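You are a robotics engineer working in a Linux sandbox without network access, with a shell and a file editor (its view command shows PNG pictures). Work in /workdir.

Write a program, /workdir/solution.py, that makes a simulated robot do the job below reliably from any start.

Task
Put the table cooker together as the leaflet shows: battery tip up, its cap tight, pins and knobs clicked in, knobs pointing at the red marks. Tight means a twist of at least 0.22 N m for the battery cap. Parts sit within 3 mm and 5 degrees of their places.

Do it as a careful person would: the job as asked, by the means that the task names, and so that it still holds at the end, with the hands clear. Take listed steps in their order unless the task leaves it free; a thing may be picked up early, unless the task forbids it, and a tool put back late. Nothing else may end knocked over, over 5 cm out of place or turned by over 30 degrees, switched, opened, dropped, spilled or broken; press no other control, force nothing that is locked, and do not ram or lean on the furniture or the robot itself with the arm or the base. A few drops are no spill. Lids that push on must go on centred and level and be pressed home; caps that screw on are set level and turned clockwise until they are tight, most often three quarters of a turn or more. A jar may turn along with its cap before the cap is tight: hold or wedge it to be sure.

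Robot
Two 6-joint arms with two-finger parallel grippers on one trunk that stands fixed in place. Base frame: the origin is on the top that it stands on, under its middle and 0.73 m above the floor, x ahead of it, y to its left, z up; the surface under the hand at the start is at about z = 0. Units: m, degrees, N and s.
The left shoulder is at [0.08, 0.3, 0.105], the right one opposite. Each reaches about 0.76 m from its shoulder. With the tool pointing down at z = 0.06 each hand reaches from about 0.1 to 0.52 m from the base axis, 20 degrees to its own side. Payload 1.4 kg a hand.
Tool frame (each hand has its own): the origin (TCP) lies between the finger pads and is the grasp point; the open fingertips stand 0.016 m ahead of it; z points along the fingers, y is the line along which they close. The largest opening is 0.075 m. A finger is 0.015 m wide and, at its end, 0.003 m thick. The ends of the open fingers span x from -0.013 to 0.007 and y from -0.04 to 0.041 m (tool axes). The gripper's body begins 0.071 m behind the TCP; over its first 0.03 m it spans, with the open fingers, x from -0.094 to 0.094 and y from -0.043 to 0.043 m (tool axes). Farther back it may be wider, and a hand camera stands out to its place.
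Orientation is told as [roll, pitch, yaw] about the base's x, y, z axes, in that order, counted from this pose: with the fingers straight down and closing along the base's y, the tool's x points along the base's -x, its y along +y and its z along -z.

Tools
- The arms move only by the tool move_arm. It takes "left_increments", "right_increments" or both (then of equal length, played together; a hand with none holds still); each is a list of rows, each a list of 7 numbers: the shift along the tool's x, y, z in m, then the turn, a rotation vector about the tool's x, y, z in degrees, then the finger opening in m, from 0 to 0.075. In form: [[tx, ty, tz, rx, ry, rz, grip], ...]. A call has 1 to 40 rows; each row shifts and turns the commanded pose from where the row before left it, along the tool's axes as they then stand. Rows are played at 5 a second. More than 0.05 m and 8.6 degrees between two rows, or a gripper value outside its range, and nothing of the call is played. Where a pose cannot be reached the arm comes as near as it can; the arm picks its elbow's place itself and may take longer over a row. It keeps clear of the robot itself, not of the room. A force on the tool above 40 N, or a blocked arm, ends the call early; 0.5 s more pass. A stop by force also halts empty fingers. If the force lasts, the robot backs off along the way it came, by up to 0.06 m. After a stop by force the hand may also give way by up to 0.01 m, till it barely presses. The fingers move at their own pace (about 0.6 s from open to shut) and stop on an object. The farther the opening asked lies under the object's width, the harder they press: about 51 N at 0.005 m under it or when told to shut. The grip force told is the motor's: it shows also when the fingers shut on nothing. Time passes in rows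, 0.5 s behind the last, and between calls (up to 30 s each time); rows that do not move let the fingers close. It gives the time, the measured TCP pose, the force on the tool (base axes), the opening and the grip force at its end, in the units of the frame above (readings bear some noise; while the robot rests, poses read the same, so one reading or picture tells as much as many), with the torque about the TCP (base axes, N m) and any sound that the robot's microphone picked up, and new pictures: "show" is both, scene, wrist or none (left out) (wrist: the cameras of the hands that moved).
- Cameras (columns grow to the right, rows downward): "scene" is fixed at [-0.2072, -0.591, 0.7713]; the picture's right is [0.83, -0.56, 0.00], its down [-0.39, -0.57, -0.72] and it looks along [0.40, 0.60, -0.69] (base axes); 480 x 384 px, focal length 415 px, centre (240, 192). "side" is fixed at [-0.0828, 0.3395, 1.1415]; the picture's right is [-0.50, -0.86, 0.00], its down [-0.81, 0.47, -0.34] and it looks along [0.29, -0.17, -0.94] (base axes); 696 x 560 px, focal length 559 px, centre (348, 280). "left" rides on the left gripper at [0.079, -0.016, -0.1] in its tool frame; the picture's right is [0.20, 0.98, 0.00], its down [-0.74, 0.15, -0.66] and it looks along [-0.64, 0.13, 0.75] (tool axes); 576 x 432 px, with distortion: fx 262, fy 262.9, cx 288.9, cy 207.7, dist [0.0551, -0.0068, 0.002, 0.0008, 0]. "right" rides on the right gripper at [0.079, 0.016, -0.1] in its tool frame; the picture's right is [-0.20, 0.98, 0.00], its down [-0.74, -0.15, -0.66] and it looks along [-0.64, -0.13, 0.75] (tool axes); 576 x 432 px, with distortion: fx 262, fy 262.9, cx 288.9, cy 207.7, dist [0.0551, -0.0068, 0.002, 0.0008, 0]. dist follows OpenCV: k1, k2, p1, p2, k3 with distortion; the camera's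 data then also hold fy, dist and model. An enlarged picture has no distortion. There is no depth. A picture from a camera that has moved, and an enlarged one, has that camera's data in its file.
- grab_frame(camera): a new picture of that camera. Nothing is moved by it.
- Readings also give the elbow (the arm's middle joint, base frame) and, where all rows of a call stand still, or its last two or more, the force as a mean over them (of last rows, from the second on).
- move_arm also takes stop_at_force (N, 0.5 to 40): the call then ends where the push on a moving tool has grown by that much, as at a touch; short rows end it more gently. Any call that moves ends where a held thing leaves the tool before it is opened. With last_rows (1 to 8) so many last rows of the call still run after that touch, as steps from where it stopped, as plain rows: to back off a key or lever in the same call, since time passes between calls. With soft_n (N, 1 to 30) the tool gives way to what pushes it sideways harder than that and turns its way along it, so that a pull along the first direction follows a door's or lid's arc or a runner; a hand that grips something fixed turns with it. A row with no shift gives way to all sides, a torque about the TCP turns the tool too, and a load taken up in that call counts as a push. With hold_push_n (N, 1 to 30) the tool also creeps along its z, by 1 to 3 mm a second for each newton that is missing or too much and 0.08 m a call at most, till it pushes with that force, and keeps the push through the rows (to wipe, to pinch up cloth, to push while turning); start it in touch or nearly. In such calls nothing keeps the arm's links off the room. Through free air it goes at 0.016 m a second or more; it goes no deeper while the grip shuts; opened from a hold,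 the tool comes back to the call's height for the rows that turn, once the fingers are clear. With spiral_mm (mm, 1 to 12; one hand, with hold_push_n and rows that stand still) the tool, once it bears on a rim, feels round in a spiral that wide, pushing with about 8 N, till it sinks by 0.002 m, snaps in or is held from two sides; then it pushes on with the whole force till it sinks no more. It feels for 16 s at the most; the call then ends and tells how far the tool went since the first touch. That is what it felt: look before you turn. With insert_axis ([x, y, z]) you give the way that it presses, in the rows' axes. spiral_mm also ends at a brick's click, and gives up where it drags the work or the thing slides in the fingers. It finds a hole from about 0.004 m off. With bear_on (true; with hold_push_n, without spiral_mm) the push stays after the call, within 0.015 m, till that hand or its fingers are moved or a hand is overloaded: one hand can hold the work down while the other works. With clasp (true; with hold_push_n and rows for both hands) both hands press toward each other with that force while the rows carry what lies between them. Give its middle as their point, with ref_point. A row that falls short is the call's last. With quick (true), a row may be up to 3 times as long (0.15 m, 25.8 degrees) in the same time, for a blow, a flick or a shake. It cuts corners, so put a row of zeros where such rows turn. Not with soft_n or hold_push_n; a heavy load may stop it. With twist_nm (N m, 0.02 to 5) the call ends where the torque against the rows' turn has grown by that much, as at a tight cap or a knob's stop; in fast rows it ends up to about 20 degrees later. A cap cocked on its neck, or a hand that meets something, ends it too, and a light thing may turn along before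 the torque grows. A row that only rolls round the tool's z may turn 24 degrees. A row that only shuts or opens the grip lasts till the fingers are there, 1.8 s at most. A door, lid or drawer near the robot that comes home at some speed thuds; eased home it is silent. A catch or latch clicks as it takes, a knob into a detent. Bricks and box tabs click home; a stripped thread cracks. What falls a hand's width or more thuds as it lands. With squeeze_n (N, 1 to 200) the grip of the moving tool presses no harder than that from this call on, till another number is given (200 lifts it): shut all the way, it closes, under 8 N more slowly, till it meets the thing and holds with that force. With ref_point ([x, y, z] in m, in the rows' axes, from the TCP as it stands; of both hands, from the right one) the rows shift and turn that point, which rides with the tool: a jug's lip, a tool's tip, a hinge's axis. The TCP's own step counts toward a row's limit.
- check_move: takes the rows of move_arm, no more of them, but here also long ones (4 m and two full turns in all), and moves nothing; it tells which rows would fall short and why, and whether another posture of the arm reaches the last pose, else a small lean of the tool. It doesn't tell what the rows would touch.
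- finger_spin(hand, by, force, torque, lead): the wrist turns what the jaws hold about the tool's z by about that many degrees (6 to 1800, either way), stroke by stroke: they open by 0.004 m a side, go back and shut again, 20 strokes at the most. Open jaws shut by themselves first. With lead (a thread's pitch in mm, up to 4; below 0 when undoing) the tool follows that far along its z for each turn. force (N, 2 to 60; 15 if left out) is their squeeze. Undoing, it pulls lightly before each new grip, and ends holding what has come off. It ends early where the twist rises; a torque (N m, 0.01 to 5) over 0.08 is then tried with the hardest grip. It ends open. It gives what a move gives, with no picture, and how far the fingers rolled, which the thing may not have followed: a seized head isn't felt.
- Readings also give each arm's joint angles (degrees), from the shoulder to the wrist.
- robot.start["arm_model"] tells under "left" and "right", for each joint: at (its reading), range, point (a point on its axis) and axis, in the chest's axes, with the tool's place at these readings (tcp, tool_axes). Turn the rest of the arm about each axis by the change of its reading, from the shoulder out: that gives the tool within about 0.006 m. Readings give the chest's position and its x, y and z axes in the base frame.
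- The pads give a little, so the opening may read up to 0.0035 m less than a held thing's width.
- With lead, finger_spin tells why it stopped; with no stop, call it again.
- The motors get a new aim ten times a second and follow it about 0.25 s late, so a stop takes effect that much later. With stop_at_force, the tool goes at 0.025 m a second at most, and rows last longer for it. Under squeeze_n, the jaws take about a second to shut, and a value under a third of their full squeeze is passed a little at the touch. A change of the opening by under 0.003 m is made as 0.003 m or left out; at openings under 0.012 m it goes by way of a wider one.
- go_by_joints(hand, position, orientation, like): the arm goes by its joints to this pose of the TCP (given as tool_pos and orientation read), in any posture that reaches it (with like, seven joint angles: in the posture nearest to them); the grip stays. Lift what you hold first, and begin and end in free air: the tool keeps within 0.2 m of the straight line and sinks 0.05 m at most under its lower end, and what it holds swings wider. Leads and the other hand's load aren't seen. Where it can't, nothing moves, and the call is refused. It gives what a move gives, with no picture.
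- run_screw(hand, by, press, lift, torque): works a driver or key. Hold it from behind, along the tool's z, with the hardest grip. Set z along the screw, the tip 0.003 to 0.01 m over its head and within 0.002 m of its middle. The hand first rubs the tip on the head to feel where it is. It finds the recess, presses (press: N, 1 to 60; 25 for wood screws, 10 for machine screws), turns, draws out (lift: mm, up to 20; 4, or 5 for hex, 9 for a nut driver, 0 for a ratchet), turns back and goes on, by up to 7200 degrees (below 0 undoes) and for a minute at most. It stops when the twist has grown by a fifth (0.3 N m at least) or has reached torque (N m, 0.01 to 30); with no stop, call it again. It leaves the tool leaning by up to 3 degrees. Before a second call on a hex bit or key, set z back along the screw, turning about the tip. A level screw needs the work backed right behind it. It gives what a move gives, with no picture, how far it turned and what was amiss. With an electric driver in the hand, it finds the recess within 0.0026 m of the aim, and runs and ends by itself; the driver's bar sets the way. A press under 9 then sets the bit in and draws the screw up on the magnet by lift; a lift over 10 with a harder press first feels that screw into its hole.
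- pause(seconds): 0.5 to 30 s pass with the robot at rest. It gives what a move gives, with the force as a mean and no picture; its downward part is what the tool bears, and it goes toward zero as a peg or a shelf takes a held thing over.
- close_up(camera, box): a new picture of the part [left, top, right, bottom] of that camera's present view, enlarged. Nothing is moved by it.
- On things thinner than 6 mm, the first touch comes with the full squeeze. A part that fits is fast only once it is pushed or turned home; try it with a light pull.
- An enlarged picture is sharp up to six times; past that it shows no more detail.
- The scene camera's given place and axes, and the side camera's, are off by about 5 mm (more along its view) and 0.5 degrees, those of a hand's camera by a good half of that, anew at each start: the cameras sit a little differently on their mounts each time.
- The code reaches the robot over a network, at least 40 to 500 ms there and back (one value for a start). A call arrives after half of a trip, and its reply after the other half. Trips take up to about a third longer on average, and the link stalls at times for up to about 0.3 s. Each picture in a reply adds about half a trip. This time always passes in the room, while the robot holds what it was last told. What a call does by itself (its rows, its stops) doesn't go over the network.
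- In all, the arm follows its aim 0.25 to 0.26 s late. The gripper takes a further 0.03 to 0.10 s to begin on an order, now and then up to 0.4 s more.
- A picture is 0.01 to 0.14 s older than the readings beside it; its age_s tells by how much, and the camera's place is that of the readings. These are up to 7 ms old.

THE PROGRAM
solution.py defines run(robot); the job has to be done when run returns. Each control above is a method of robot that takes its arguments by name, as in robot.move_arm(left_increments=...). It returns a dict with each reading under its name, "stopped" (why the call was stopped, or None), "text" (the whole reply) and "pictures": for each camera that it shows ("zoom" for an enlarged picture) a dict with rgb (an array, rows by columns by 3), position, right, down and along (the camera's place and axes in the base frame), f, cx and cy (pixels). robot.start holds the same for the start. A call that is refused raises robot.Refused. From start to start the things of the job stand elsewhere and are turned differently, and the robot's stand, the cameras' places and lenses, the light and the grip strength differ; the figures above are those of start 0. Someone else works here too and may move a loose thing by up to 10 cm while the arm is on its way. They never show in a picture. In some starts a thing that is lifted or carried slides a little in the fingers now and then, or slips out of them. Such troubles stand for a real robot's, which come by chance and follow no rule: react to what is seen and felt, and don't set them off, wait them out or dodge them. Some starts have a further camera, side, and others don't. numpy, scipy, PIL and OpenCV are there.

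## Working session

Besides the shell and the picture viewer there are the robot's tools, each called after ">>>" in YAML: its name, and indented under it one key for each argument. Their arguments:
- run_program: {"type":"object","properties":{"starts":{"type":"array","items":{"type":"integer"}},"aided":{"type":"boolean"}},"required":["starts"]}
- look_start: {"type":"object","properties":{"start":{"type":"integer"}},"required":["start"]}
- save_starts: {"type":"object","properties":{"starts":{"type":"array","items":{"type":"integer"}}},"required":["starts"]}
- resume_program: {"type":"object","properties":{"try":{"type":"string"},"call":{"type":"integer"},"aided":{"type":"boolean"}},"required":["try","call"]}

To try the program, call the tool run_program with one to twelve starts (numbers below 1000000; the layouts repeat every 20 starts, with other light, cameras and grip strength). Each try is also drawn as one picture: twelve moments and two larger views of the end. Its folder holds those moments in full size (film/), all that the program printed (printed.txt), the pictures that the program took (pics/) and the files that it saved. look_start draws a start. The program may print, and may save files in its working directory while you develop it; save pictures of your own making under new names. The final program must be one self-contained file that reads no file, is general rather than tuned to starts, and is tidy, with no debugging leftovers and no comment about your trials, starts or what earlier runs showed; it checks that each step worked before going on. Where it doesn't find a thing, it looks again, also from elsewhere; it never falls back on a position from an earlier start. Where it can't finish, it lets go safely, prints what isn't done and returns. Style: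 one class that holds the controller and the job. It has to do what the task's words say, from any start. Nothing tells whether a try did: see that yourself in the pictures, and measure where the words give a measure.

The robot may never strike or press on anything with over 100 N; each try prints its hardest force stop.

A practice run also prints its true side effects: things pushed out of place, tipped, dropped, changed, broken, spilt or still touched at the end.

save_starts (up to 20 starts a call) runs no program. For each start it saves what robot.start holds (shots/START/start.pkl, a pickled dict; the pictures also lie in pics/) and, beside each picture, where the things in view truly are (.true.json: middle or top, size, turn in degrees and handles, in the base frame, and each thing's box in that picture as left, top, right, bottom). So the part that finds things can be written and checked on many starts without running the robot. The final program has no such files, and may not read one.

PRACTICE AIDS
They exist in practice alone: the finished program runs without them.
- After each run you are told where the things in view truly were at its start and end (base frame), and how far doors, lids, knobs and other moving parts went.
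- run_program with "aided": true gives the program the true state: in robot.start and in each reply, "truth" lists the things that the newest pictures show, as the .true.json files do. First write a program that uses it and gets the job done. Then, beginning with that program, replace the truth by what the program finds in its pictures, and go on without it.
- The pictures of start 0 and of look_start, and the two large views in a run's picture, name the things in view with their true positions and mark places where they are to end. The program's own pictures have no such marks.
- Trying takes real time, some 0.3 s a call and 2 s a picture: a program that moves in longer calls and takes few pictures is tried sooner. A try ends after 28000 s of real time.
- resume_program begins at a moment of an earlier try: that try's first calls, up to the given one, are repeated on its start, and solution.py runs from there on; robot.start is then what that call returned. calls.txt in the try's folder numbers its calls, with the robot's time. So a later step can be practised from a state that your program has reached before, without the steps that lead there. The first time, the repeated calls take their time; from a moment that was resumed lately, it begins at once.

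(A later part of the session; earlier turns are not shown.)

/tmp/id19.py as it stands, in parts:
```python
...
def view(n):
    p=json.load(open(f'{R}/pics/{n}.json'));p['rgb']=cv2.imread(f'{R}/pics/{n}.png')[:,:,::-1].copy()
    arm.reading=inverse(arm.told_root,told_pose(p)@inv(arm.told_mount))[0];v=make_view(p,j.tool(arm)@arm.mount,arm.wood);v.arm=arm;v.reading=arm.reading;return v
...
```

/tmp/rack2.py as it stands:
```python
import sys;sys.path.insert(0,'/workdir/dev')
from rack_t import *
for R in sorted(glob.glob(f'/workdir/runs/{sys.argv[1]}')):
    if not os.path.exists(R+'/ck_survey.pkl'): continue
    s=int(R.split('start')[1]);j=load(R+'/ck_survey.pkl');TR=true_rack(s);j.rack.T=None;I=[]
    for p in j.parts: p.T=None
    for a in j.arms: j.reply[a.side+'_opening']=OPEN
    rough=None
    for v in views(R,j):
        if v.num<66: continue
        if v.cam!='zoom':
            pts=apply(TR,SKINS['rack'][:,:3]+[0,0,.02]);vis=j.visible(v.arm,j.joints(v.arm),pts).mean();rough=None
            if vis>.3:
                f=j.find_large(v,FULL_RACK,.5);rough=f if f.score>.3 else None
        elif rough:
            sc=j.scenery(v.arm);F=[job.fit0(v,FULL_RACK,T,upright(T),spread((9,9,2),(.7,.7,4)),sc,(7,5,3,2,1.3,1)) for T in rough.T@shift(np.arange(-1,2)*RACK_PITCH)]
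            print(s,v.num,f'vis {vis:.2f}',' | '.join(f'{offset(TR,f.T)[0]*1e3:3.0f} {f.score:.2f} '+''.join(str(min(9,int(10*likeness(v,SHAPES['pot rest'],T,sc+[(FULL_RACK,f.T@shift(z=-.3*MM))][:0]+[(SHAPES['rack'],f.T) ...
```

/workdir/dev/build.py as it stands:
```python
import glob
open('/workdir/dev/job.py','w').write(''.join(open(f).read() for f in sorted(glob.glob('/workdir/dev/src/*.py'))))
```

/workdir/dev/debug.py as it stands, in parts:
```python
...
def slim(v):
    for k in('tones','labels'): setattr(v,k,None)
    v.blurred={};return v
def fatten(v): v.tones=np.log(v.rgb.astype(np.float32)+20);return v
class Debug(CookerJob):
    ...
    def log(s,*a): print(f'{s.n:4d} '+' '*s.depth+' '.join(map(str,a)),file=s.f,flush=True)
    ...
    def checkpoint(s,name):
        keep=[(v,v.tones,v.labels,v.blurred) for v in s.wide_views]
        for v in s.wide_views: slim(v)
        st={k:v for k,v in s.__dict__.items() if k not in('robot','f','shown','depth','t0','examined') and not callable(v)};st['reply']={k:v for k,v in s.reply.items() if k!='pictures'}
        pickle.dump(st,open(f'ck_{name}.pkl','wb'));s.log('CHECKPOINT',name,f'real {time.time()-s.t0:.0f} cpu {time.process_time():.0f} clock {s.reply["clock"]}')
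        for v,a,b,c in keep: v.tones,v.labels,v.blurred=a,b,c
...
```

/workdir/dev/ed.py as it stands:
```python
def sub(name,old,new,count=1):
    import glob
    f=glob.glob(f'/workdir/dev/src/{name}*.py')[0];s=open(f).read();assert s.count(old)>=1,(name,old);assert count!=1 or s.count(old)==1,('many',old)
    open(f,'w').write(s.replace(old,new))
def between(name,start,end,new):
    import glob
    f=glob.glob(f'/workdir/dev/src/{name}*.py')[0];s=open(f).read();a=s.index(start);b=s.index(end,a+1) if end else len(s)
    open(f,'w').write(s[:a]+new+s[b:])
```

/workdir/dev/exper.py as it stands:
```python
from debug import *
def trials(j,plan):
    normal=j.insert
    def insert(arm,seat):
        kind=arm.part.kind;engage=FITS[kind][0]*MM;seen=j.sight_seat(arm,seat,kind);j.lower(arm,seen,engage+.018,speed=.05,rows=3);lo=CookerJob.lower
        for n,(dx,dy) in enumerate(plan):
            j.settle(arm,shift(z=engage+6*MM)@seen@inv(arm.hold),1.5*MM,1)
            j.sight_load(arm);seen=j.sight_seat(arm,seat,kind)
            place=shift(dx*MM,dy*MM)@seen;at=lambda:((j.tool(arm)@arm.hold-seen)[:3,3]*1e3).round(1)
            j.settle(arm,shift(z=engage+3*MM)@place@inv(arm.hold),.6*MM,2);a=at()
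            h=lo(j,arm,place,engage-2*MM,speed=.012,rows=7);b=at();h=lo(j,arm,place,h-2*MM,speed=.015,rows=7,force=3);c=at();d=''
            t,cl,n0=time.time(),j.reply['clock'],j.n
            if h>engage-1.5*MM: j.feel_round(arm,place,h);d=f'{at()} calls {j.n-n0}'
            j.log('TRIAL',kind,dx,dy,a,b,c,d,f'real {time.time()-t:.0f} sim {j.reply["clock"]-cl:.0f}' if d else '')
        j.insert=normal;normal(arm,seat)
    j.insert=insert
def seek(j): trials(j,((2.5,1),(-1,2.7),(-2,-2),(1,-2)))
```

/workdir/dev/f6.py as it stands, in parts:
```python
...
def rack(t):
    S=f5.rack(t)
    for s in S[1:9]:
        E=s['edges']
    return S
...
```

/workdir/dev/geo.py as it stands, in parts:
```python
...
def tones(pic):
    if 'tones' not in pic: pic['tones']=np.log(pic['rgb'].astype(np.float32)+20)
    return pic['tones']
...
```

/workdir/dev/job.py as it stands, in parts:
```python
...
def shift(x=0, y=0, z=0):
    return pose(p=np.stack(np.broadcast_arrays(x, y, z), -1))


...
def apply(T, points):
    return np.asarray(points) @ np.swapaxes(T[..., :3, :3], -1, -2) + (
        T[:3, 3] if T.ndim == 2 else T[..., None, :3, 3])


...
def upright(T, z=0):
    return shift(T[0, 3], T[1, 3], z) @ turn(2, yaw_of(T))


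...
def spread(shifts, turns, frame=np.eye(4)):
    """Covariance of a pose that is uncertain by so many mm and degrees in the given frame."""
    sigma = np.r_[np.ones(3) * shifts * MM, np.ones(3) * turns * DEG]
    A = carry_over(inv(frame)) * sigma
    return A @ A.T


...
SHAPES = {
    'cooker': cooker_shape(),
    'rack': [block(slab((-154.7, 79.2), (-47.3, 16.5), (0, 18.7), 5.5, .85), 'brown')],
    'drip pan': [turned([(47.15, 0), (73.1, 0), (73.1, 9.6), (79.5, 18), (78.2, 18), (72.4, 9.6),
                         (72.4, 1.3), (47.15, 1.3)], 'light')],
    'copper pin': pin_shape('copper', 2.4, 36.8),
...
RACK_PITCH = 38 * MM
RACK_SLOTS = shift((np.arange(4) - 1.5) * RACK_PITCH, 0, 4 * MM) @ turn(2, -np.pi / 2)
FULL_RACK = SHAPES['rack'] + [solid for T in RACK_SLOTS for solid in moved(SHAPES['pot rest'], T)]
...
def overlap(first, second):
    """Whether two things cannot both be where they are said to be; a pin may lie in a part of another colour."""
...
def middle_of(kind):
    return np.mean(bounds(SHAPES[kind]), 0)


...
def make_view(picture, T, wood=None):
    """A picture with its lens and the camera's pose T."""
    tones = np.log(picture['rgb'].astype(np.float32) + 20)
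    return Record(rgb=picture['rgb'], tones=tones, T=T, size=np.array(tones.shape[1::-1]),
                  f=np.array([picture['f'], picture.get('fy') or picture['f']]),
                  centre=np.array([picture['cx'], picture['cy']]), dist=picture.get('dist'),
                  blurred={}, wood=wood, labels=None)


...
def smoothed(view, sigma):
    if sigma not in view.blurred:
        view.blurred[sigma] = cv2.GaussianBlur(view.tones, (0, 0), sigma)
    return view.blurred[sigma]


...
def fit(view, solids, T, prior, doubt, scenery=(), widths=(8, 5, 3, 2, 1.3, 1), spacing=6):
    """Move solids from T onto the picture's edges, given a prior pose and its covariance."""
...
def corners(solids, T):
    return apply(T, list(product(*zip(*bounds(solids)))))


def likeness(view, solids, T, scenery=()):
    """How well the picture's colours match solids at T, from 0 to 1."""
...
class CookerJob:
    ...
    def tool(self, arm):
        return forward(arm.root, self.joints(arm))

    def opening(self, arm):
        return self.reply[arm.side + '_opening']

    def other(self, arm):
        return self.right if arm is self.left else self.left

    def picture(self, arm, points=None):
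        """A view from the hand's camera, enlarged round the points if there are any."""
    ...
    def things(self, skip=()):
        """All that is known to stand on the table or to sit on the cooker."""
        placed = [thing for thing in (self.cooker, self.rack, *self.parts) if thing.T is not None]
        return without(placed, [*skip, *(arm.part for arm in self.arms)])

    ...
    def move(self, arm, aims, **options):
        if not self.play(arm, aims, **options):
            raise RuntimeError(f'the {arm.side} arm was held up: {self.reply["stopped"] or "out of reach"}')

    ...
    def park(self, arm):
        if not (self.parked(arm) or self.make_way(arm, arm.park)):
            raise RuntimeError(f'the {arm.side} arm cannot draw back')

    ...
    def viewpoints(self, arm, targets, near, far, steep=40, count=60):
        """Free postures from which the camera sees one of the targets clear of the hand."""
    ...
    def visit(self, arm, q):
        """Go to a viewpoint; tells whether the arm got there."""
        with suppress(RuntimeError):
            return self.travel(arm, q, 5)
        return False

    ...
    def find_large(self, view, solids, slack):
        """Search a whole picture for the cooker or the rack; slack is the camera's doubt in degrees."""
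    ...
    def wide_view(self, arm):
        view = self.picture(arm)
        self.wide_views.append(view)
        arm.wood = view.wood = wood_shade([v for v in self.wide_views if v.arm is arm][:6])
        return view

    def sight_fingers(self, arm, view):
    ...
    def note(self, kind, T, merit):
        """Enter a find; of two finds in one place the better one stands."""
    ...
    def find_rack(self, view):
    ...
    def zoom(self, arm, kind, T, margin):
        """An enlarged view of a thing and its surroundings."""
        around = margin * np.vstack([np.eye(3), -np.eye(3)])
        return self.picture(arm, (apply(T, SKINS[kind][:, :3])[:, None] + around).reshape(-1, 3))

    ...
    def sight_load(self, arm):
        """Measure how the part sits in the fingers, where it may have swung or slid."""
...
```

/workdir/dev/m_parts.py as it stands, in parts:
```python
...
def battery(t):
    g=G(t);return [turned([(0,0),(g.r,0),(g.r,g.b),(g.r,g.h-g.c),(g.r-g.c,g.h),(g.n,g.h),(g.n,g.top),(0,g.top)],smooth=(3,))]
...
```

View /tmp/a.png

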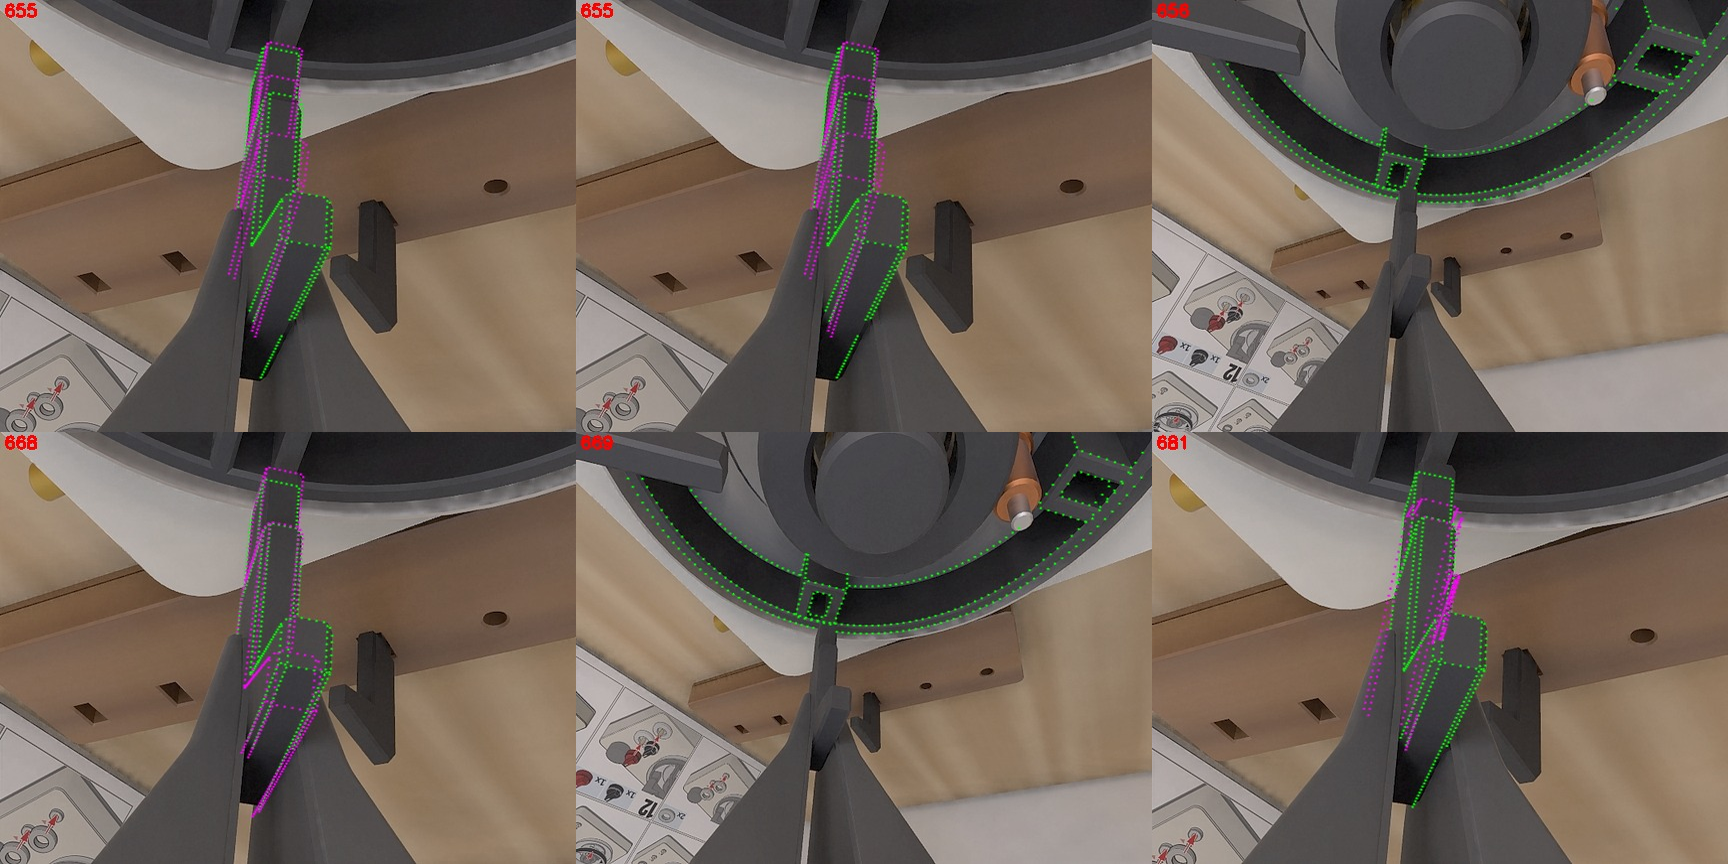

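```bash
cd /workdir/dev
python - <<'EOF'
from ed import *
between('8','    def find_rack','    def identify','''    def find_rack(self, view):
        """Enter the rack if the picture shows it with a rest in each of its slots."""
        rough = self.find_large(view, FULL_RACK, .5)
        if rough.score < .3:
            return
        starts, hand = rough.T @ shift(np.arange(-1, 2) * RACK_PITCH), self.scenery(view.arm)[-1:]
        close = self.picture(view.arm, np.vstack([corners(FULL_RACK, T) for T in starts]))
        finds = [fit(close, FULL_RACK, T, upright(T), spread((9, 9, 2), (.7, .7, 4)), hand, (7, 5, 3, 2, 1.3, 1))
                 for T in starts]
        for found in finds:
            scenery = hand + [(SHAPES['rack'], found.T)]
            found.filled = min(likeness(close, SHAPES['pot rest'], T, scenery) for T in found.T @ RACK_SLOTS)
        found = max(finds, key=lambda f: f.score + f.filled)
        if found.score > .5 and found.filled > .38:
            self.rack.T = upright(found.T)
            for part in self.things([self.cooker, self.rack]):
                part.T = None if overlap(part, self.rack) else part.T
            for T in self.rack.T @ RACK_SLOTS:
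                self.note('pot rest', T, 1)

''')
EOF
python build.py; sed -i 's/sc=j.scenery(v.arm);/sc=j.scenery(v.arm)[-1:];/' /tmp/rack2.py; timeout 500 python /tmp/rack2.py '0[12][1678]_*' 2>&1 | cut -c1-100 | head -60
```

```text
41 86 vis 0.76 -36 0.59 0666 |   3 0.74 6676 |  41 0.68 6660
43 99 vis 0.96 -40 0.52 0988 |   1 0.69 9988 |  39 0.55 9990
43 111 vis 0.73 -38 0.00 0000 |   0 0.00 0000 |  38 0.00 0000
47 78 vis 0.56 -36 0.63 0670 |   2 0.74 6700 |  40 0.60 7000
50 88 vis 1.00 -34 0.54 0888 |   3 0.71 8888 |  41 0.58 8990
50 97 vis 0.72 -38 0.00 0000 |  -0 0.00 0000 |  38 0.00 0000
45 79 vis 0.93 -39 0.59 0999 |  -0 0.68 9999 |  37 0.52 9870
48 94 vis 0.89 -35 0.55 0989 |   3 0.69 9899 |  40 0.59 8990
51 95 vis 0.99 -38 0.54 0998 |   0 0.68 9988 |  37 0.56 9880
53 74 vis 0.35 -40 0.33 0003 |  -3 0.28 0033 |  35 0.27 0330
54 88 vis 0.86 -40 0.54 0787 |  -2 0.67 7877 |  35 0.58 8770
54 114 vis 0.53 -35 0.00 0000 |   2 0.00 0000 |  40 0.00 0000
55 85 vis 0.61 -34 0.46 0755 |   2 0.51 6544 |  43 0.44 6550
55 109 vis 0.87 -37 0.60 0997 |   0 0.73 9998 |  37 0.59 9980
56 127 vis 0.48 -38 0.41 0800 |  -4 0.58 9200 |  37 0.50 0000
56 136 vis 0.57 -35 0.66 0089 |   3 0.70 0899 |  41 0.56 8990
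57 68 vis 0.90 -32 0.56 0555 |   7 0.69 5557 |  44 0.58 5570
57 74 vis 1.00 -32 0.60 0776 |   6 0.72 7676 |  44 0.66 7760
57 82 vis 0.90 -39 0.39 0301 |   0 0.36 2311 |  39 0.37 3440
57 88 vis 0.94 -32 0.62 0767 |   8 0.73 7676 |  44 0.60 6770
57 108 vis 0.86 -40 0.55 1978 |   3 0.63 9986 |  32 0.56 9992
57 139 vis 0.56 -28 0.50 1000 | -73 0.76 0000 | -102 0.68 0000
58 71 vis 0.76 -10 0.40 0013 |  23 0.38 0143 |  61 0.37 1430
58 83 vis 0.64   4 0.76 8768 |  41 0.66 7781 |  79 0.55 7810
58 114 vis 0.92 -35 0.59 0997 |   3 0.70 9999 |  40 0.56 8990
59 72 vis 0.94 -39 0.44 0563 |  -1 0.64 6630 |  37 0.55 7300
59 85 vis 0.86 -31 0.33 0000 |  11 0.38 1111 |  45 0.40 0000
59 117 vis 0.81 -34 0.53 0888 |   4 0.64 8888 |  41 0.51 8880
59 237 vis 1.00 -35 0.00 0000 |   3 0.00 0000 |  41 0.00 0000
59 244 vis 0.92 -35 0.00 0000 |   3 0.00 0000 |  41 0.00 0000
60 73 vis 1.00 -37 0.54 0865 |   3 0.72 8665 |  39 0.64 5650
60 79 vis 0.99 -33 0.41 0000 |  -1 0.84 0000 |  41 0.76 0000
60 86 vis 0.99 -35 0.58 0865 |   4 0.72 8666 |  41 0.62 6661
60 114 vis 0.80 -36 0.53 0989 |   2 0.66 9899 |  40 0.55 8990
76 68 vis 0.78 -35 0.39 0665 |   5 0.42 7776 |  39 0.37 6650
76 75 vis 0.51   2 0.40 4558 | -36 0.41 5580 | -74 0.46 5800
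76 88 vis 0.75 -18 0.38 0111 |  18 0.37 1112 |  62 0.32 1320
76 129 vis 0.59 -37 0.54 0899 |   1 0.67 8999 |  39 0.51 9990
79 71 vis 0.84 -37 0.48 4430 | -75 0.44 4300 | -112 0.32 2000
79 77 vis 1.00 -26 0.59 0574 |   3 0.58 5666 |  41 0.47 6661
79 122 vis 0.68 -40 0.54 0990 |   1 0.64 9900 |  35 0.60 9000
79 134 vis 0.98 -39 0.52 0999 |  -0 0.69 9999 |  37 0.58 9990
80 71 vis 1.00 -39 0.53 0543 |   0 0.69 6444 |  37 0.58 4441
80 77 vis 0.93 -39 0.34 0100 |  -5 0.40 0000 |  32 0.38 0000
80 83 vis 0.52 -31 0.75 0000 |   0 0.78 0000 |  36 0.71 0000
80 115 vis 0.77 -41 0.59 0990 |  -2 0.69 9908 |  35 0.53 9080
81 133 vis 0.55 -39 0.70 0874 |  -1 0.71 8749 |  37 0.54 7490
81 151 vis 0.35 -77 0.63 0054 | -39 0.69 0546 |  -1 0.69 5460
81 190 vis 0.73 -35 0.67 0789 |   2 0.69 7999 |  40 0.59 9990
85 71 vis 0.58 -36 0.52 0999 |   2 0.64 9997 |  40 0.63 9970
85 77 vis 0.83 -29 0.31 0542 |  -5 0.34 4251 |  38 0.41 2431
85 105 vis 0.78 -40 0.60 0999 |  -1 0.67 9997 |  36 0.69 9960
85 120 vis 0.46 -38 0.69 0999 |   0 0.70 9999 |  38 0.72 9990
88 71 vis 0.90 -36 0.36 0420 |  -2 0.38 2201 |  41 0.35 2013
88 77 vis 0.97 -37 0.63 0787 |   3 0.71 7878 |  40 0.56 7780
88 84 vis 0.70 -32 0.55 0565 |   6 0.65 5667 |  44 0.54 6680
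88 117 vis 0.69 -39 0.52 0450 |  -0 0.62 4509 |  37 0.47 5090
88 129 vis 0.85 -37 0.48 0899 |   1 0.61 9999 |  38 0.47 9990
88 139 vis 1.00 -39 0.44 0976 |   3 0.59 9967 |  38 0.48 9891
88 169 vis 0.96 -39 0.46 0899 |  -1 0.59 8999 |  36 0.48 8890
```

```bash
cd /workdir/dev; cat >> exper.py <<'EOF'
def show_rest(j):
    normal=j.put
    def put(move):
        arm=move.arm
        if arm.part.kind=='pot rest':
            j.put=normal;o=j.other(arm);out=[]
            try:
                j.park(arm);j.sight_load(arm);T=j.tool(arm)@arm.hold;c=apply(T,middle_of('pot rest'))
                q,eyes=j.viewpoints(o,c[None],.2,.33,0,400);d=eyes[:,:3,3]-c;d/=norm(d,axis=1)[:,None]
                face=abs(d@T[:3,1]);done=0
                for k in np.argsort(-face)[:12:2]:
                    if done<3 and j.visit(o,q[k]):
                        v=j.zoom(o,'pot rest',T,.02);out.append((slim(Record(**{**vars(v),'arm':None})),T,j.tool(arm),j.opening(arm)));done+=1;j.log('SHOWN',v.n,face[k])
                pickle.dump(out,open('rest_views.pkl','wb'))
            except RuntimeError as e: j.log('exp failed',e)
        normal(move)
    j.put=put
EOF
echo '{"limit":1000,"only":[9],"exp":["show_rest"]}' > cfg.json; cat ../solution.py
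```

```text
import sys;sys.path.insert(0,'/workdir/dev')
from dev_run import run
```

```bash
cd /workdir/dev; python - <<'EOF'
from ed import *
sub('4','''    tones = np.log(picture['rgb'].astype(np.float32) + 20)
    return Record(rgb=picture['rgb'], tones=tones, T=T, size=np.array(tones.shape[1::-1]),
''','''    return Record(rgb=picture['rgb'], T=T, size=np.array(picture['rgb'].shape[1::-1]),
''')
sub('4',"cv2.GaussianBlur(view.tones, (0, 0), sigma)","cv2.GaussianBlur(np.log(view.rgb.astype(np.float32) + 20), (0, 0), sigma)")
sub('7','''        view = self.picture(arm)
        self.wide_views.append(view)
''','''        view = self.picture(arm)
        for earlier in self.wide_views:
            earlier.blurred.clear()
        self.wide_views.append(view)
''')
s=open('debug.py').read()
s=s.replace("def fatten(v): v.tones=np.log(v.rgb.astype(np.float32)+20);return v","def fatten(v): return v").replace("keep=[(v,v.tones,v.labels,v.blurred)","keep=[(v,None,v.labels,v.blurred)")
s=s.replace("clock {s.reply[\"clock\"]}')","clock {s.reply[\"clock\"]} rss {__import__(\"resource\").getrusage(0).ru_maxrss//1024} at {time.strftime(\"%H:%M:%S\")}')")
open('debug.py','w').write(s)
s=open('exper.py').read()
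s=s.replace("j.log('exp failed',e)\n        normal(move)","j.log('exp failed',e)\n            raise ValueError('end of experiment')\n        normal(move)")
open('exper.py','w').write(s)
EOF
grep -n "\.tones" src/*.py; python build.py; echo '{"limit":900,"only":[9],"exp":["show_rest"]}' > cfg.json; cd /tmp; python -c "
import sys;sys.path.insert(0,'/workdir/dev')
import dev_run,resource;print(resource.getrusage(0).ru_maxrss//1024)"
```

```text
96
```

>>> run_program:
  starts: [100,101,102,103,104,105,106,107,108,109]

```text
start 100: the program ran to its end; ended at 367 s after 192 calls; force stops 0; side effects: ck rest0 is still touched; picture: runs/022_start100/film.png
truly, at the start (base frame, m): table cooker middle [0.268, 0.17, 0.044], turned -87.0 degrees; drip pan middle [0.201, -0.1, 0.009], turned -94.0 degrees; burner head middle [-0.035, 0.418, 0.01], turned 75.0 degrees; inner flame crown middle [0.168, -0.331, 0.011], turned -174.0 degrees; brass flame ring middle [0.281, 0.522, 0.006], turned 103.0 degrees; flame ring cover middle [0.459, 0.523, 0.006], turned 173.0 degrees; crown cover middle [-0.067, -0.226, 0.007], turned 153.0 degrees; wind guard middle [0.411, -0.06, 0.011], turned -89.0 degrees; pot rest middle [0.378, 0.418, 0.032], turned -82.0 degrees; pot rest middle [0.341, 0.413, 0.032], turned -82.0 degrees; pot rest middle [0.303, 0.407, 0.032], turned -82.0 degrees; pot rest middle [0.265, 0.402, 0.032], turned -82.0 degrees; battery middle [0.405, -0.284, 0.031], turned -100.0 degrees; knob collar middle [0.261, -0.238, 0.004], turned -21.0 degrees; knob collar middle [0.461, -0.214, 0.004], turned -124.0 degrees; spark plug middle [0.102, 0.552, 0.006], turned -106.0 degrees
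truly, at the end (base frame, m): table cooker middle [0.268, 0.17, 0.044], turned -87.0 degrees; drip pan middle [0.201, -0.1, 0.009], turned -94.0 degrees; burner head middle [-0.035, 0.418, 0.01], turned 75.0 degrees; inner flame crown middle [0.168, -0.331, 0.011], turned -174.0 degrees; brass flame ring middle [0.281, 0.522, 0.006], turned 103.0 degrees; flame ring cover middle [0.459, 0.523, 0.006], turned 173.0 degrees; crown cover middle [-0.067, -0.226, 0.007], turned 153.0 degrees; wind guard middle [0.411, -0.06, 0.011], turned -89.0 degrees; pot rest middle [0.266, 0.349, 0.254], turned 15.0 degrees; pot rest middle [0.341, 0.413, 0.032], turned -82.0 degrees; pot rest middle [0.303, 0.407, 0.032], turned -82.0 degrees; pot rest middle [0.266, 0.402, 0.032], turned -82.0 degrees; battery middle [0.405, -0.284, 0.031], turned -100.0 degrees; knob collar middle [0.261, -0.238, 0.004], turned -21.0 degrees; knob collar middle [0.461, -0.214, 0.004], turned -124.0 degrees; spark plug middle [0.102, 0.552, 0.006], turned -106.0 degrees
orkdir/dev/job.py", line 2208, in advance
    self.put(move)
    ~~~~~~~~^^^^^^
  File "/workdir/dev/exper.py", line 33, in put
    raise ValueError('end of experiment')
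ValueError: end of experiment

not done: [9] real 382

start 101: the program ran to its end; ended at 326 s after 164 calls; force stops 0; side effects: ck rest0 is still touched; picture: runs/022_start101/film.png
truly, at the start (base frame, m): table cooker middle [0.266, 0.21, 0.044], turned -92.0 degrees; drip pan middle [0.164, -0.033, 0.009], turned -86.0 degrees; burner head middle [0.241, 0.495, 0.01], turned -163.0 degrees; inner flame crown middle [0.389, -0.142, 0.011], turned 165.0 degrees; brass flame ring middle [0.185, 0.61, 0.006], turned -105.0 degrees; flame ring cover middle [0.342, 0.564, 0.006], turned -47.0 degrees; crown cover middle [0.446, -0.279, 0.007], turned -109.0 degrees; wind guard middle [0.38, -0.034, 0.011], turned -93.0 degrees; pot rest middle [0.333, 0.405, 0.032], turned -90.0 degrees; pot rest middle [0.295, 0.405, 0.032], turned -90.0 degrees; pot rest middle [0.257, 0.405, 0.032], turned -90.0 degrees; pot rest middle [0.219, 0.406, 0.032], turned -90.0 degrees; battery middle [0.493, -0.212, 0.031], turned 4.0 degrees; knob collar middle [-0.014, -0.162, 0.004], turned 131.0 degrees; knob collar middle [0.275, -0.276, 0.004], turned -8.0 degrees; spark plug middle [0.022, 0.543, 0.006], turned -145.0 degrees
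truly, at the end (base frame, m): table cooker middle [0.266, 0.21, 0.044], turned -92.0 degrees; drip pan middle [0.164, -0.033, 0.009], turned -86.0 degrees; burner head middle [0.241, 0.495, 0.01], turned -163.0 degrees; inner flame crown middle [0.389, -0.142, 0.011], turned 165.0 degrees; brass flame ring middle [0.185, 0.61, 0.006], turned -105.0 degrees; flame ring cover middle [0.342, 0.564, 0.006], turned -47.0 degrees; crown cover middle [0.446, -0.279, 0.007], turned -109.0 degrees; wind guard middle [0.38, -0.034, 0.011], turned -93.0 degrees; pot rest middle [0.257, 0.35, 0.249], turned 14.0 degrees; pot rest middle [0.295, 0.405, 0.032], turned -90.0 degrees; pot rest middle [0.257, 0.405, 0.032], turned -90.0 degrees; pot rest middle [0.219, 0.406, 0.032], turned -90.0 degrees; battery middle [0.493, -0.212, 0.031], turned 4.0 degrees; knob collar middle [-0.014, -0.162, 0.004], turned 131.0 degrees; knob collar middle [0.275, -0.276, 0.004], turned -8.0 degrees; spark plug middle [0.022, 0.543, 0.006], turned -145.0 degrees
orkdir/dev/job.py", line 2208, in advance
    self.put(move)
    ~~~~~~~~^^^^^^
  File "/workdir/dev/exper.py", line 33, in put
    raise ValueError('end of experiment')
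ValueError: end of experiment

not done: [9] real 371

start 102: the program ran to its end; ended at 309 s after 169 calls; force stops 0; side effects: ck rest0 is still touched; picture: runs/022_start102/film.png
truly, at the start (base frame, m): table cooker middle [0.336, 0.315, 0.044], turned -90.0 degrees; drip pan middle [0.153, 0.065, 0.009], turned 91.0 degrees; burner head middle [0.164, 0.585, 0.01], turned -53.0 degrees; inner flame crown middle [0.178, -0.212, 0.011], turned 147.0 degrees; brass flame ring middle [0.302, 0.687, 0.006], turned 112.0 degrees; flame ring cover middle [0.433, 0.644, 0.006], turned 99.0 degrees; crown cover middle [0.58, -0.164, 0.007], turned -138.0 degrees; wind guard middle [0.559, 0.062, 0.011], turned 165.0 degrees; pot rest middle [0.464, 0.515, 0.032], turned -90.0 degrees; pot rest middle [0.426, 0.516, 0.032], turned -90.0 degrees; pot rest middle [0.388, 0.516, 0.032], turned -90.0 degrees; pot rest middle [0.35, 0.516, 0.032], turned -90.0 degrees; battery middle [0.474, -0.078, 0.031], turned 123.0 degrees; knob collar middle [0.414, 0.059, 0.004], turned 110.0 degrees; knob collar middle [0.141, -0.128, 0.004], turned 126.0 degrees; spark plug middle [0.361, 0.623, 0.006], turned -12.0 degrees
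truly, at the end (base frame, m): table cooker middle [0.336, 0.315, 0.044], turned -90.0 degrees; drip pan middle [0.153, 0.065, 0.009], turned 91.0 degrees; burner head middle [0.164, 0.585, 0.01], turned -53.0 degrees; inner flame crown middle [0.178, -0.212, 0.011], turned 147.0 degrees; brass flame ring middle [0.302, 0.687, 0.006], turned 112.0 degrees; flame ring cover middle [0.433, 0.644, 0.006], turned 99.0 degrees; crown cover middle [0.58, -0.164, 0.007], turned -138.0 degrees; wind guard middle [0.559, 0.062, 0.011], turned 165.0 degrees; pot rest middle [0.268, 0.355, 0.254], turned 14.0 degrees; pot rest middle [0.426, 0.516, 0.032], turned -90.0 degrees; pot rest middle [0.388, 0.516, 0.032], turned -90.0 degrees; pot rest middle [0.35, 0.516, 0.032], turned -90.0 degrees; battery middle [0.474, -0.078, 0.031], turned 123.0 degrees; knob collar middle [0.414, 0.059, 0.004], turned 110.0 degrees; knob collar middle [0.141, -0.128, 0.004], turned 126.0 degrees; spark plug middle [0.361, 0.623, 0.006], turned -12.0 degrees
orkdir/dev/job.py", line 2208, in advance
    self.put(move)
    ~~~~~~~~^^^^^^
  File "/workdir/dev/exper.py", line 33, in put
    raise ValueError('end of experiment')
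ValueError: end of experiment

not done: [9] real 337

start 103: the program ran to its end; ended at 381 s after 193 calls; force stops 0; side effects: ck rest0 is still touched; picture: runs/022_start103/film.png
truly, at the start (base frame, m): table cooker middle [0.298, 0.128, 0.044], turned -86.0 degrees; drip pan middle [0.283, -0.125, 0.009], turned -90.0 degrees; burner head middle [0.231, 0.508, 0.01], turned 12.0 degrees; inner flame crown middle [0.495, -0.252, 0.011], turned 33.0 degrees; brass flame ring middle [0.334, 0.463, 0.006], turned -117.0 degrees; flame ring cover middle [0.181, 0.362, 0.006], turned 130.0 degrees; crown cover middle [0.161, -0.277, 0.007], turned 14.0 degrees; wind guard middle [0.492, -0.119, 0.011], turned -94.0 degrees; pot rest middle [0.466, 0.352, 0.032], turned -89.0 degrees; pot rest middle [0.428, 0.351, 0.032], turned -89.0 degrees; pot rest middle [0.39, 0.35, 0.032], turned -89.0 degrees; pot rest middle [0.352, 0.349, 0.032], turned -89.0 degrees; battery middle [0.463, -0.323, 0.031], turned -53.0 degrees; knob collar middle [0.151, -0.065, 0.004], turned 161.0 degrees; knob collar middle [0.055, -0.149, 0.004], turned -41.0 degrees; spark plug middle [0.562, 0.518, 0.006], turned -152.0 degrees
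truly, at the end (base frame, m): table cooker middle [0.298, 0.128, 0.044], turned -86.0 degrees; drip pan middle [0.283, -0.125, 0.009], turned -90.0 degrees; burner head middle [0.231, 0.508, 0.01], turned 12.0 degrees; inner flame crown middle [0.495, -0.252, 0.011], turned 33.0 degrees; brass flame ring middle [0.334, 0.463, 0.006], turned -117.0 degrees; flame ring cover middle [0.181, 0.362, 0.006], turned 130.0 degrees; crown cover middle [0.161, -0.277, 0.007], turned 14.0 degrees; wind guard middle [0.492, -0.119, 0.011], turned -94.0 degrees; pot rest middle [0.26, 0.356, 0.255], turned 13.0 degrees; pot rest middle [0.428, 0.351, 0.032], turned -89.0 degrees; pot rest middle [0.39, 0.35, 0.032], turned -89.0 degrees; pot rest middle [0.352, 0.349, 0.032], turned -89.0 degrees; battery middle [0.463, -0.323, 0.031], turned -53.0 degrees; knob collar middle [0.151, -0.065, 0.004], turned 161.0 degrees; knob collar middle [0.055, -0.149, 0.004], turned -41.0 degrees; spark plug middle [0.562, 0.518, 0.006], turned -152.0 degrees
orkdir/dev/job.py", line 2208, in advance
    self.put(move)
    ~~~~~~~~^^^^^^
  File "/workdir/dev/exper.py", line 33, in put
    raise ValueError('end of experiment')
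ValueError: end of experiment

not done: [9] real 410

start 104: the program ran to its end; ended at 412 s after 209 calls; force stops 0; side effects: none; picture: runs/022_start104/film.png
truly, at the start (base frame, m): table cooker middle [0.371, 0.319, 0.044], turned -93.0 degrees; drip pan middle [0.291, 0.08, 0.009], turned -89.0 degrees; burner head middle [0.188, 0.549, 0.01], turned -144.0 degrees; inner flame crown middle [0.168, 0.068, 0.011], turned 135.0 degrees; brass flame ring middle [0.22, 0.694, 0.006], turned 3.0 degrees; flame ring cover middle [0.399, 0.698, 0.006], turned -49.0 degrees; crown cover middle [0.323, -0.15, 0.007], turned 73.0 degrees; wind guard middle [0.479, 0.075, 0.011], turned -99.0 degrees; pot rest middle [0.468, 0.522, 0.032], turned -99.0 degrees; pot rest middle [0.431, 0.528, 0.032], turned -99.0 degrees; pot rest middle [0.393, 0.534, 0.032], turned -99.0 degrees; pot rest middle [0.356, 0.54, 0.032], turned -99.0 degrees; battery middle [0.431, -0.116, 0.031], turned -107.0 degrees; knob collar middle [0.583, -0.109, 0.004], turned -144.0 degrees; knob collar middle [0.124, -0.077, 0.004], turned -158.0 degrees; spark plug middle [0.462, 0.622, 0.006], turned 37.0 degrees
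truly, at the end (base frame, m): table cooker middle [0.371, 0.319, 0.044], turned -93.0 degrees; drip pan middle [0.291, 0.08, 0.009], turned -89.0 degrees; burner head middle [0.188, 0.549, 0.01], turned -144.0 degrees; inner flame crown middle [0.168, 0.068, 0.011], turned 135.0 degrees; brass flame ring middle [0.22, 0.694, 0.006], turned 3.0 degrees; flame ring cover middle [0.399, 0.698, 0.006], turned -49.0 degrees; crown cover middle [0.323, -0.15, 0.007], turned 73.0 degrees; wind guard middle [0.479, 0.075, 0.011], turned -99.0 degrees; pot rest middle [0.468, 0.522, 0.032], turned -99.0 degrees; pot rest middle [0.431, 0.528, 0.032], turned -99.0 degrees; pot rest middle [0.393, 0.534, 0.032], turned -99.0 degrees; pot rest middle [0.356, 0.54, 0.032], turned -99.0 degrees; battery middle [0.431, -0.116, 0.031], turned -107.0 degrees; knob collar middle [0.583, -0.109, 0.004], turned -144.0 degrees; knob collar middle [0.124, -0.077, 0.004], turned -158.0 degrees; spark plug middle [0.462, 0.622, 0.006], turned 37.0 degrees
the pot rest could not be fitted: the hands cannot get at the pot rest
not done: [9] real 426

start 105: the program ran to its end; ended at 373 s after 196 calls; force stops 0; side effects: ck rest0 is still touched; picture: runs/022_start105/film.png
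truly, at the start (base frame, m): table cooker middle [0.376, 0.13, 0.044], turned -93.0 degrees; drip pan middle [0.281, -0.106, 0.009], turned -89.0 degrees; burner head middle [0.165, 0.408, 0.01], turned 95.0 degrees; inner flame crown middle [0.039, -0.112, 0.011], turned 16.0 degrees; brass flame ring middle [0.33, 0.454, 0.006], turned 125.0 degrees; flame ring cover middle [0.453, 0.432, 0.006], turned -112.0 degrees; crown cover middle [0.627, -0.256, 0.007], turned -34.0 degrees; wind guard middle [0.464, -0.141, 0.011], turned 4.0 degrees; pot rest middle [0.453, 0.329, 0.032], turned -90.0 degrees; pot rest middle [0.415, 0.329, 0.032], turned -90.0 degrees; pot rest middle [0.377, 0.329, 0.032], turned -90.0 degrees; pot rest middle [0.339, 0.329, 0.032], turned -90.0 degrees; battery middle [0.568, -0.265, 0.031], turned -9.0 degrees; knob collar middle [0.151, -0.294, 0.004], turned -68.0 degrees; knob collar middle [0.197, 0.027, 0.004], turned 0.0 degrees; spark plug middle [0.452, 0.426, 0.008], turned -59.0 degrees
truly, at the end (base frame, m): table cooker middle [0.376, 0.13, 0.044], turned -93.0 degrees; drip pan middle [0.281, -0.106, 0.009], turned -89.0 degrees; burner head middle [0.165, 0.408, 0.01], turned 95.0 degrees; inner flame crown middle [0.039, -0.112, 0.011], turned 16.0 degrees; brass flame ring middle [0.33, 0.454, 0.006], turned 125.0 degrees; flame ring cover middle [0.453, 0.432, 0.006], turned -112.0 degrees; crown cover middle [0.627, -0.256, 0.007], turned -34.0 degrees; wind guard middle [0.464, -0.141, 0.011], turned 4.0 degrees; pot rest middle [0.248, 0.349, 0.254], turned -164.0 degrees; pot rest middle [0.415, 0.329, 0.032], turned -90.0 degrees; pot rest middle [0.377, 0.329, 0.032], turned -90.0 degrees; pot rest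 middle [0.339, 0.329, 0.032], turned -90.0 degrees; battery middle [0.568, -0.265, 0.031], turned -9.0 degrees; knob collar middle [0.151, -0.294, 0.004], turned -68.0 degrees; knob collar middle [0.197, 0.027, 0.004], turned 0.0 degrees; spark plug middle [0.452, 0.426, 0.008], turned -59.0 degrees
orkdir/dev/job.py", line 2208, in advance
    self.put(move)
    ~~~~~~~~^^^^^^
  File "/workdir/dev/exper.py", line 33, in put
    raise ValueError('end of experiment')
ValueError: end of experiment

not done: [9] real 379

start 106: the program ran to its end; ended at 369 s after 202 calls; force stops 0; side effects: none; picture: runs/022_start106/film.png
truly, at the start (base frame, m): table cooker middle [0.317, 0.323, 0.044], turned -94.0 degrees; drip pan middle [0.283, 0.075, 0.009], turned -90.0 degrees; burner head middle [0.423, 0.625, 0.01], turned -95.0 degrees; inner flame crown middle [0.501, -0.09, 0.011], turned -112.0 degrees; brass flame ring middle [0.204, 0.638, 0.006], turned 54.0 degrees; flame ring cover middle [0.544, 0.694, 0.006], turned -152.0 degrees; crown cover middle [0.615, -0.162, 0.007], turned 158.0 degrees; wind guard middle [0.568, 0.04, 0.011], turned -147.0 degrees; pot rest middle [0.367, 0.521, 0.032], turned -90.0 degrees; pot rest middle [0.329, 0.521, 0.032], turned -90.0 degrees; pot rest middle [0.291, 0.521, 0.032], turned -90.0 degrees; pot rest middle [0.253, 0.521, 0.032], turned -90.0 degrees; battery middle [0.44, -0.153, 0.031], turned -157.0 degrees; knob collar middle [0.23, -0.125, 0.004], turned 5.0 degrees; knob collar middle [0.096, 0.021, 0.004], turned -74.0 degrees; spark plug middle [0.468, 0.284, 0.006], turned 129.0 degrees
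truly, at the end (base frame, m): table cooker middle [0.317, 0.323, 0.044], turned -94.0 degrees; drip pan middle [0.283, 0.075, 0.009], turned -90.0 degrees; burner head middle [0.423, 0.625, 0.01], turned -95.0 degrees; inner flame crown middle [0.501, -0.09, 0.011], turned -112.0 degrees; brass flame ring middle [0.204, 0.638, 0.006], turned 54.0 degrees; flame ring cover middle [0.544, 0.694, 0.006], turned -152.0 degrees; crown cover middle [0.615, -0.162, 0.007], turned 158.0 degrees; wind guard middle [0.568, 0.04, 0.011], turned -147.0 degrees; pot rest middle [0.367, 0.521, 0.032], turned -90.0 degrees; pot rest middle [0.329, 0.521, 0.032], turned -90.0 degrees; pot rest middle [0.291, 0.521, 0.032], turned -90.0 degrees; pot rest middle [0.253, 0.521, 0.032], turned -90.0 degrees; battery middle [0.44, -0.153, 0.031], turned -157.0 degrees; knob collar middle [0.23, -0.125, 0.004], turned 5.0 degrees; knob collar middle [0.096, 0.021, 0.004], turned -74.0 degrees; spark plug middle [0.468, 0.284, 0.006], turned 129.0 degrees
the pot rest could not be fitted: the hands cannot get at the pot rest
not done: [9] real 374

start 107: the program ran to its end; ended at 320 s after 157 calls; force stops 0; side effects: ck rest0 is still touched; picture: runs/022_start107/film.png
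truly, at the start (base frame, m): table cooker middle [0.319, 0.16, 0.044], turned -91.0 degrees; drip pan middle [0.267, -0.079, 0.009], turned -89.0 degrees; burner head middle [0.314, 0.46, 0.01], turned 78.0 degrees; inner flame crown middle [0.129, -0.096, 0.011], turned 148.0 degrees; brass flame ring middle [0.404, 0.442, 0.006], turned -174.0 degrees; flame ring cover middle [0.182, 0.55, 0.006], turned -97.0 degrees; crown cover middle [0.426, -0.192, 0.007], turned 8.0 degrees; wind guard middle [0.542, -0.095, 0.011], turned -79.0 degrees; pot rest middle [0.432, 0.354, 0.032], turned -93.0 degrees; pot rest middle [0.394, 0.356, 0.032], turned -93.0 degrees; pot rest middle [0.356, 0.357, 0.032], turned -93.0 degrees; pot rest middle [0.318, 0.359, 0.032], turned -93.0 degrees; battery middle [0.426, -0.303, 0.031], turned -58.0 degrees; knob collar middle [0.203, -0.234, 0.004], turned -4.0 degrees; knob collar middle [0.274, -0.346, 0.004], turned -14.0 degrees; spark plug middle [0.425, 0.52, 0.006], turned 103.0 degrees
truly, at the end (base frame, m): table cooker middle [0.319, 0.16, 0.044], turned -91.0 degrees; drip pan middle [0.267, -0.079, 0.009], turned -89.0 degrees; burner head middle [0.314, 0.46, 0.01], turned 78.0 degrees; inner flame crown middle [0.129, -0.096, 0.011], turned 148.0 degrees; brass flame ring middle [0.404, 0.442, 0.006], turned -174.0 degrees; flame ring cover middle [0.182, 0.55, 0.006], turned -97.0 degrees; crown cover middle [0.426, -0.192, 0.007], turned 8.0 degrees; wind guard middle [0.542, -0.095, 0.011], turned -79.0 degrees; pot rest middle [0.251, 0.351, 0.264], turned 13.0 degrees; pot rest middle [0.394, 0.356, 0.032], turned -93.0 degrees; pot rest middle [0.356, 0.357, 0.032], turned -93.0 degrees; pot rest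 middle [0.318, 0.359, 0.032], turned -93.0 degrees; battery middle [0.426, -0.303, 0.031], turned -58.0 degrees; knob collar middle [0.203, -0.234, 0.004], turned -4.0 degrees; knob collar middle [0.274, -0.346, 0.004], turned -14.0 degrees; spark plug middle [0.425, 0.52, 0.006], turned 103.0 degrees
orkdir/dev/job.py", line 2208, in advance
    self.put(move)
    ~~~~~~~~^^^^^^
  File "/workdir/dev/exper.py", line 33, in put
    raise ValueError('end of experiment')
ValueError: end of experiment

not done: [9] real 355

start 108: the program ran to its end; ended at 448 s after 191 calls; force stops 0; side effects: ck rest0 is still touched; picture: runs/022_start108/film.png
truly, at the start (base frame, m): table cooker middle [0.348, 0.117, 0.044], turned -87.0 degrees; drip pan middle [0.196, -0.142, 0.009], turned -90.0 degrees; burner head middle [0.206, 0.374, 0.01], turned 74.0 degrees; inner flame crown middle [0.482, -0.293, 0.011], turned -118.0 degrees; brass flame ring middle [0.326, 0.468, 0.006], turned -73.0 degrees; flame ring cover middle [0.461, 0.459, 0.006], turned -118.0 degrees; crown cover middle [0.539, -0.254, 0.007], turned -125.0 degrees; wind guard middle [0.554, -0.131, 0.011], turned 11.0 degrees; pot rest middle [0.48, 0.326, 0.032], turned -96.0 degrees; pot rest middle [0.443, 0.33, 0.032], turned -96.0 degrees; pot rest middle [0.405, 0.334, 0.032], turned -96.0 degrees; pot rest middle [0.367, 0.339, 0.032], turned -96.0 degrees; battery middle [0.461, -0.365, 0.031], turned 112.0 degrees; knob collar middle [0.231, -0.322, 0.004], turned -26.0 degrees; knob collar middle [0.369, -0.392, 0.004], turned -153.0 degrees; spark plug middle [0.374, 0.503, 0.006], turned -72.0 degrees
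truly, at the end (base frame, m): table cooker middle [0.348, 0.117, 0.044], turned -87.0 degrees; drip pan middle [0.196, -0.142, 0.009], turned -90.0 degrees; burner head middle [0.206, 0.374, 0.01], turned 74.0 degrees; inner flame crown middle [0.482, -0.293, 0.011], turned -118.0 degrees; brass flame ring middle [0.326, 0.468, 0.006], turned -73.0 degrees; flame ring cover middle [0.461, 0.459, 0.006], turned -118.0 degrees; crown cover middle [0.539, -0.254, 0.007], turned -125.0 degrees; wind guard middle [0.554, -0.131, 0.011], turned 11.0 degrees; pot rest middle [0.262, 0.353, 0.259], turned 14.0 degrees; pot rest middle [0.443, 0.33, 0.032], turned -96.0 degrees; pot rest middle [0.405, 0.334, 0.032], turned -96.0 degrees; pot rest middle [0.367, 0.339, 0.032], turned -96.0 degrees; battery middle [0.461, -0.365, 0.031], turned 112.0 degrees; knob collar middle [0.231, -0.322, 0.004], turned -26.0 degrees; knob collar middle [0.369, -0.392, 0.004], turned -153.0 degrees; spark plug middle [0.374, 0.503, 0.006], turned -72.0 degrees
orkdir/dev/job.py", line 2208, in advance
    self.put(move)
    ~~~~~~~~^^^^^^
  File "/workdir/dev/exper.py", line 33, in put
    raise ValueError('end of experiment')
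ValueError: end of experiment

not done: [9] real 464

start 109: the program ran to its end; ended at 378 s after 185 calls; force stops 0; side effects: ck rest0 is still touched; picture: runs/022_start109/film.png
truly, at the start (base frame, m): table cooker middle [0.314, 0.135, 0.044], turned -92.0 degrees; drip pan middle [0.246, -0.122, 0.009], turned 172.0 degrees; burner head middle [0.175, 0.35, 0.01], turned 33.0 degrees; inner flame crown middle [0.083, -0.166, 0.011], turned 103.0 degrees; brass flame ring middle [0.353, 0.494, 0.006], turned 179.0 degrees; flame ring cover middle [0.494, 0.497, 0.006], turned -171.0 degrees; crown cover middle [0.115, -0.404, 0.007], turned -143.0 degrees; wind guard middle [0.546, -0.138, 0.011], turned 164.0 degrees; pot rest middle [0.462, 0.379, 0.032], turned -82.0 degrees; pot rest middle [0.425, 0.374, 0.032], turned -82.0 degrees; pot rest middle [0.387, 0.369, 0.032], turned -82.0 degrees; pot rest middle [0.349, 0.363, 0.032], turned -82.0 degrees; battery middle [0.345, -0.323, 0.031], turned 69.0 degrees; knob collar middle [0.554, -0.379, 0.004], turned -100.0 degrees; knob collar middle [0.224, -0.377, 0.004], turned -35.0 degrees; spark plug middle [0.482, 0.028, 0.006], turned 75.0 degrees
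truly, at the end (base frame, m): table cooker middle [0.314, 0.135, 0.044], turned -92.0 degrees; drip pan middle [0.246, -0.122, 0.009], turned 172.0 degrees; burner head middle [0.175, 0.35, 0.01], turned 33.0 degrees; inner flame crown middle [0.083, -0.166, 0.011], turned 103.0 degrees; brass flame ring middle [0.353, 0.494, 0.006], turned 179.0 degrees; flame ring cover middle [0.494, 0.497, 0.006], turned -171.0 degrees; crown cover middle [0.115, -0.404, 0.007], turned -143.0 degrees; wind guard middle [0.546, -0.138, 0.011], turned 164.0 degrees; pot rest middle [0.261, 0.351, 0.265], turned 15.0 degrees; pot rest middle [0.425, 0.374, 0.032], turned -82.0 degrees; pot rest middle [0.387, 0.369, 0.032], turned -82.0 degrees; battery middle [0.345, -0.323, 0.031], turned 69.0 degrees; knob collar middle [0.554, -0.379, 0.004], turned -100.0 degrees; knob collar middle [0.224, -0.377, 0.004], turned -35.0 degrees; spark plug middle [0.482, 0.028, 0.006], turned 75.0 degrees; flame sensor middle [0.426, 0.503, 0.006], turned -43.0 degrees
orkdir/dev/job.py", line 2208, in advance
    self.put(move)
    ~~~~~~~~^^^^^^
  File "/workdir/dev/exper.py", line 33, in put
    raise ValueError('end of experiment')
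ValueError: end of experiment

not done: [9] real 378
```

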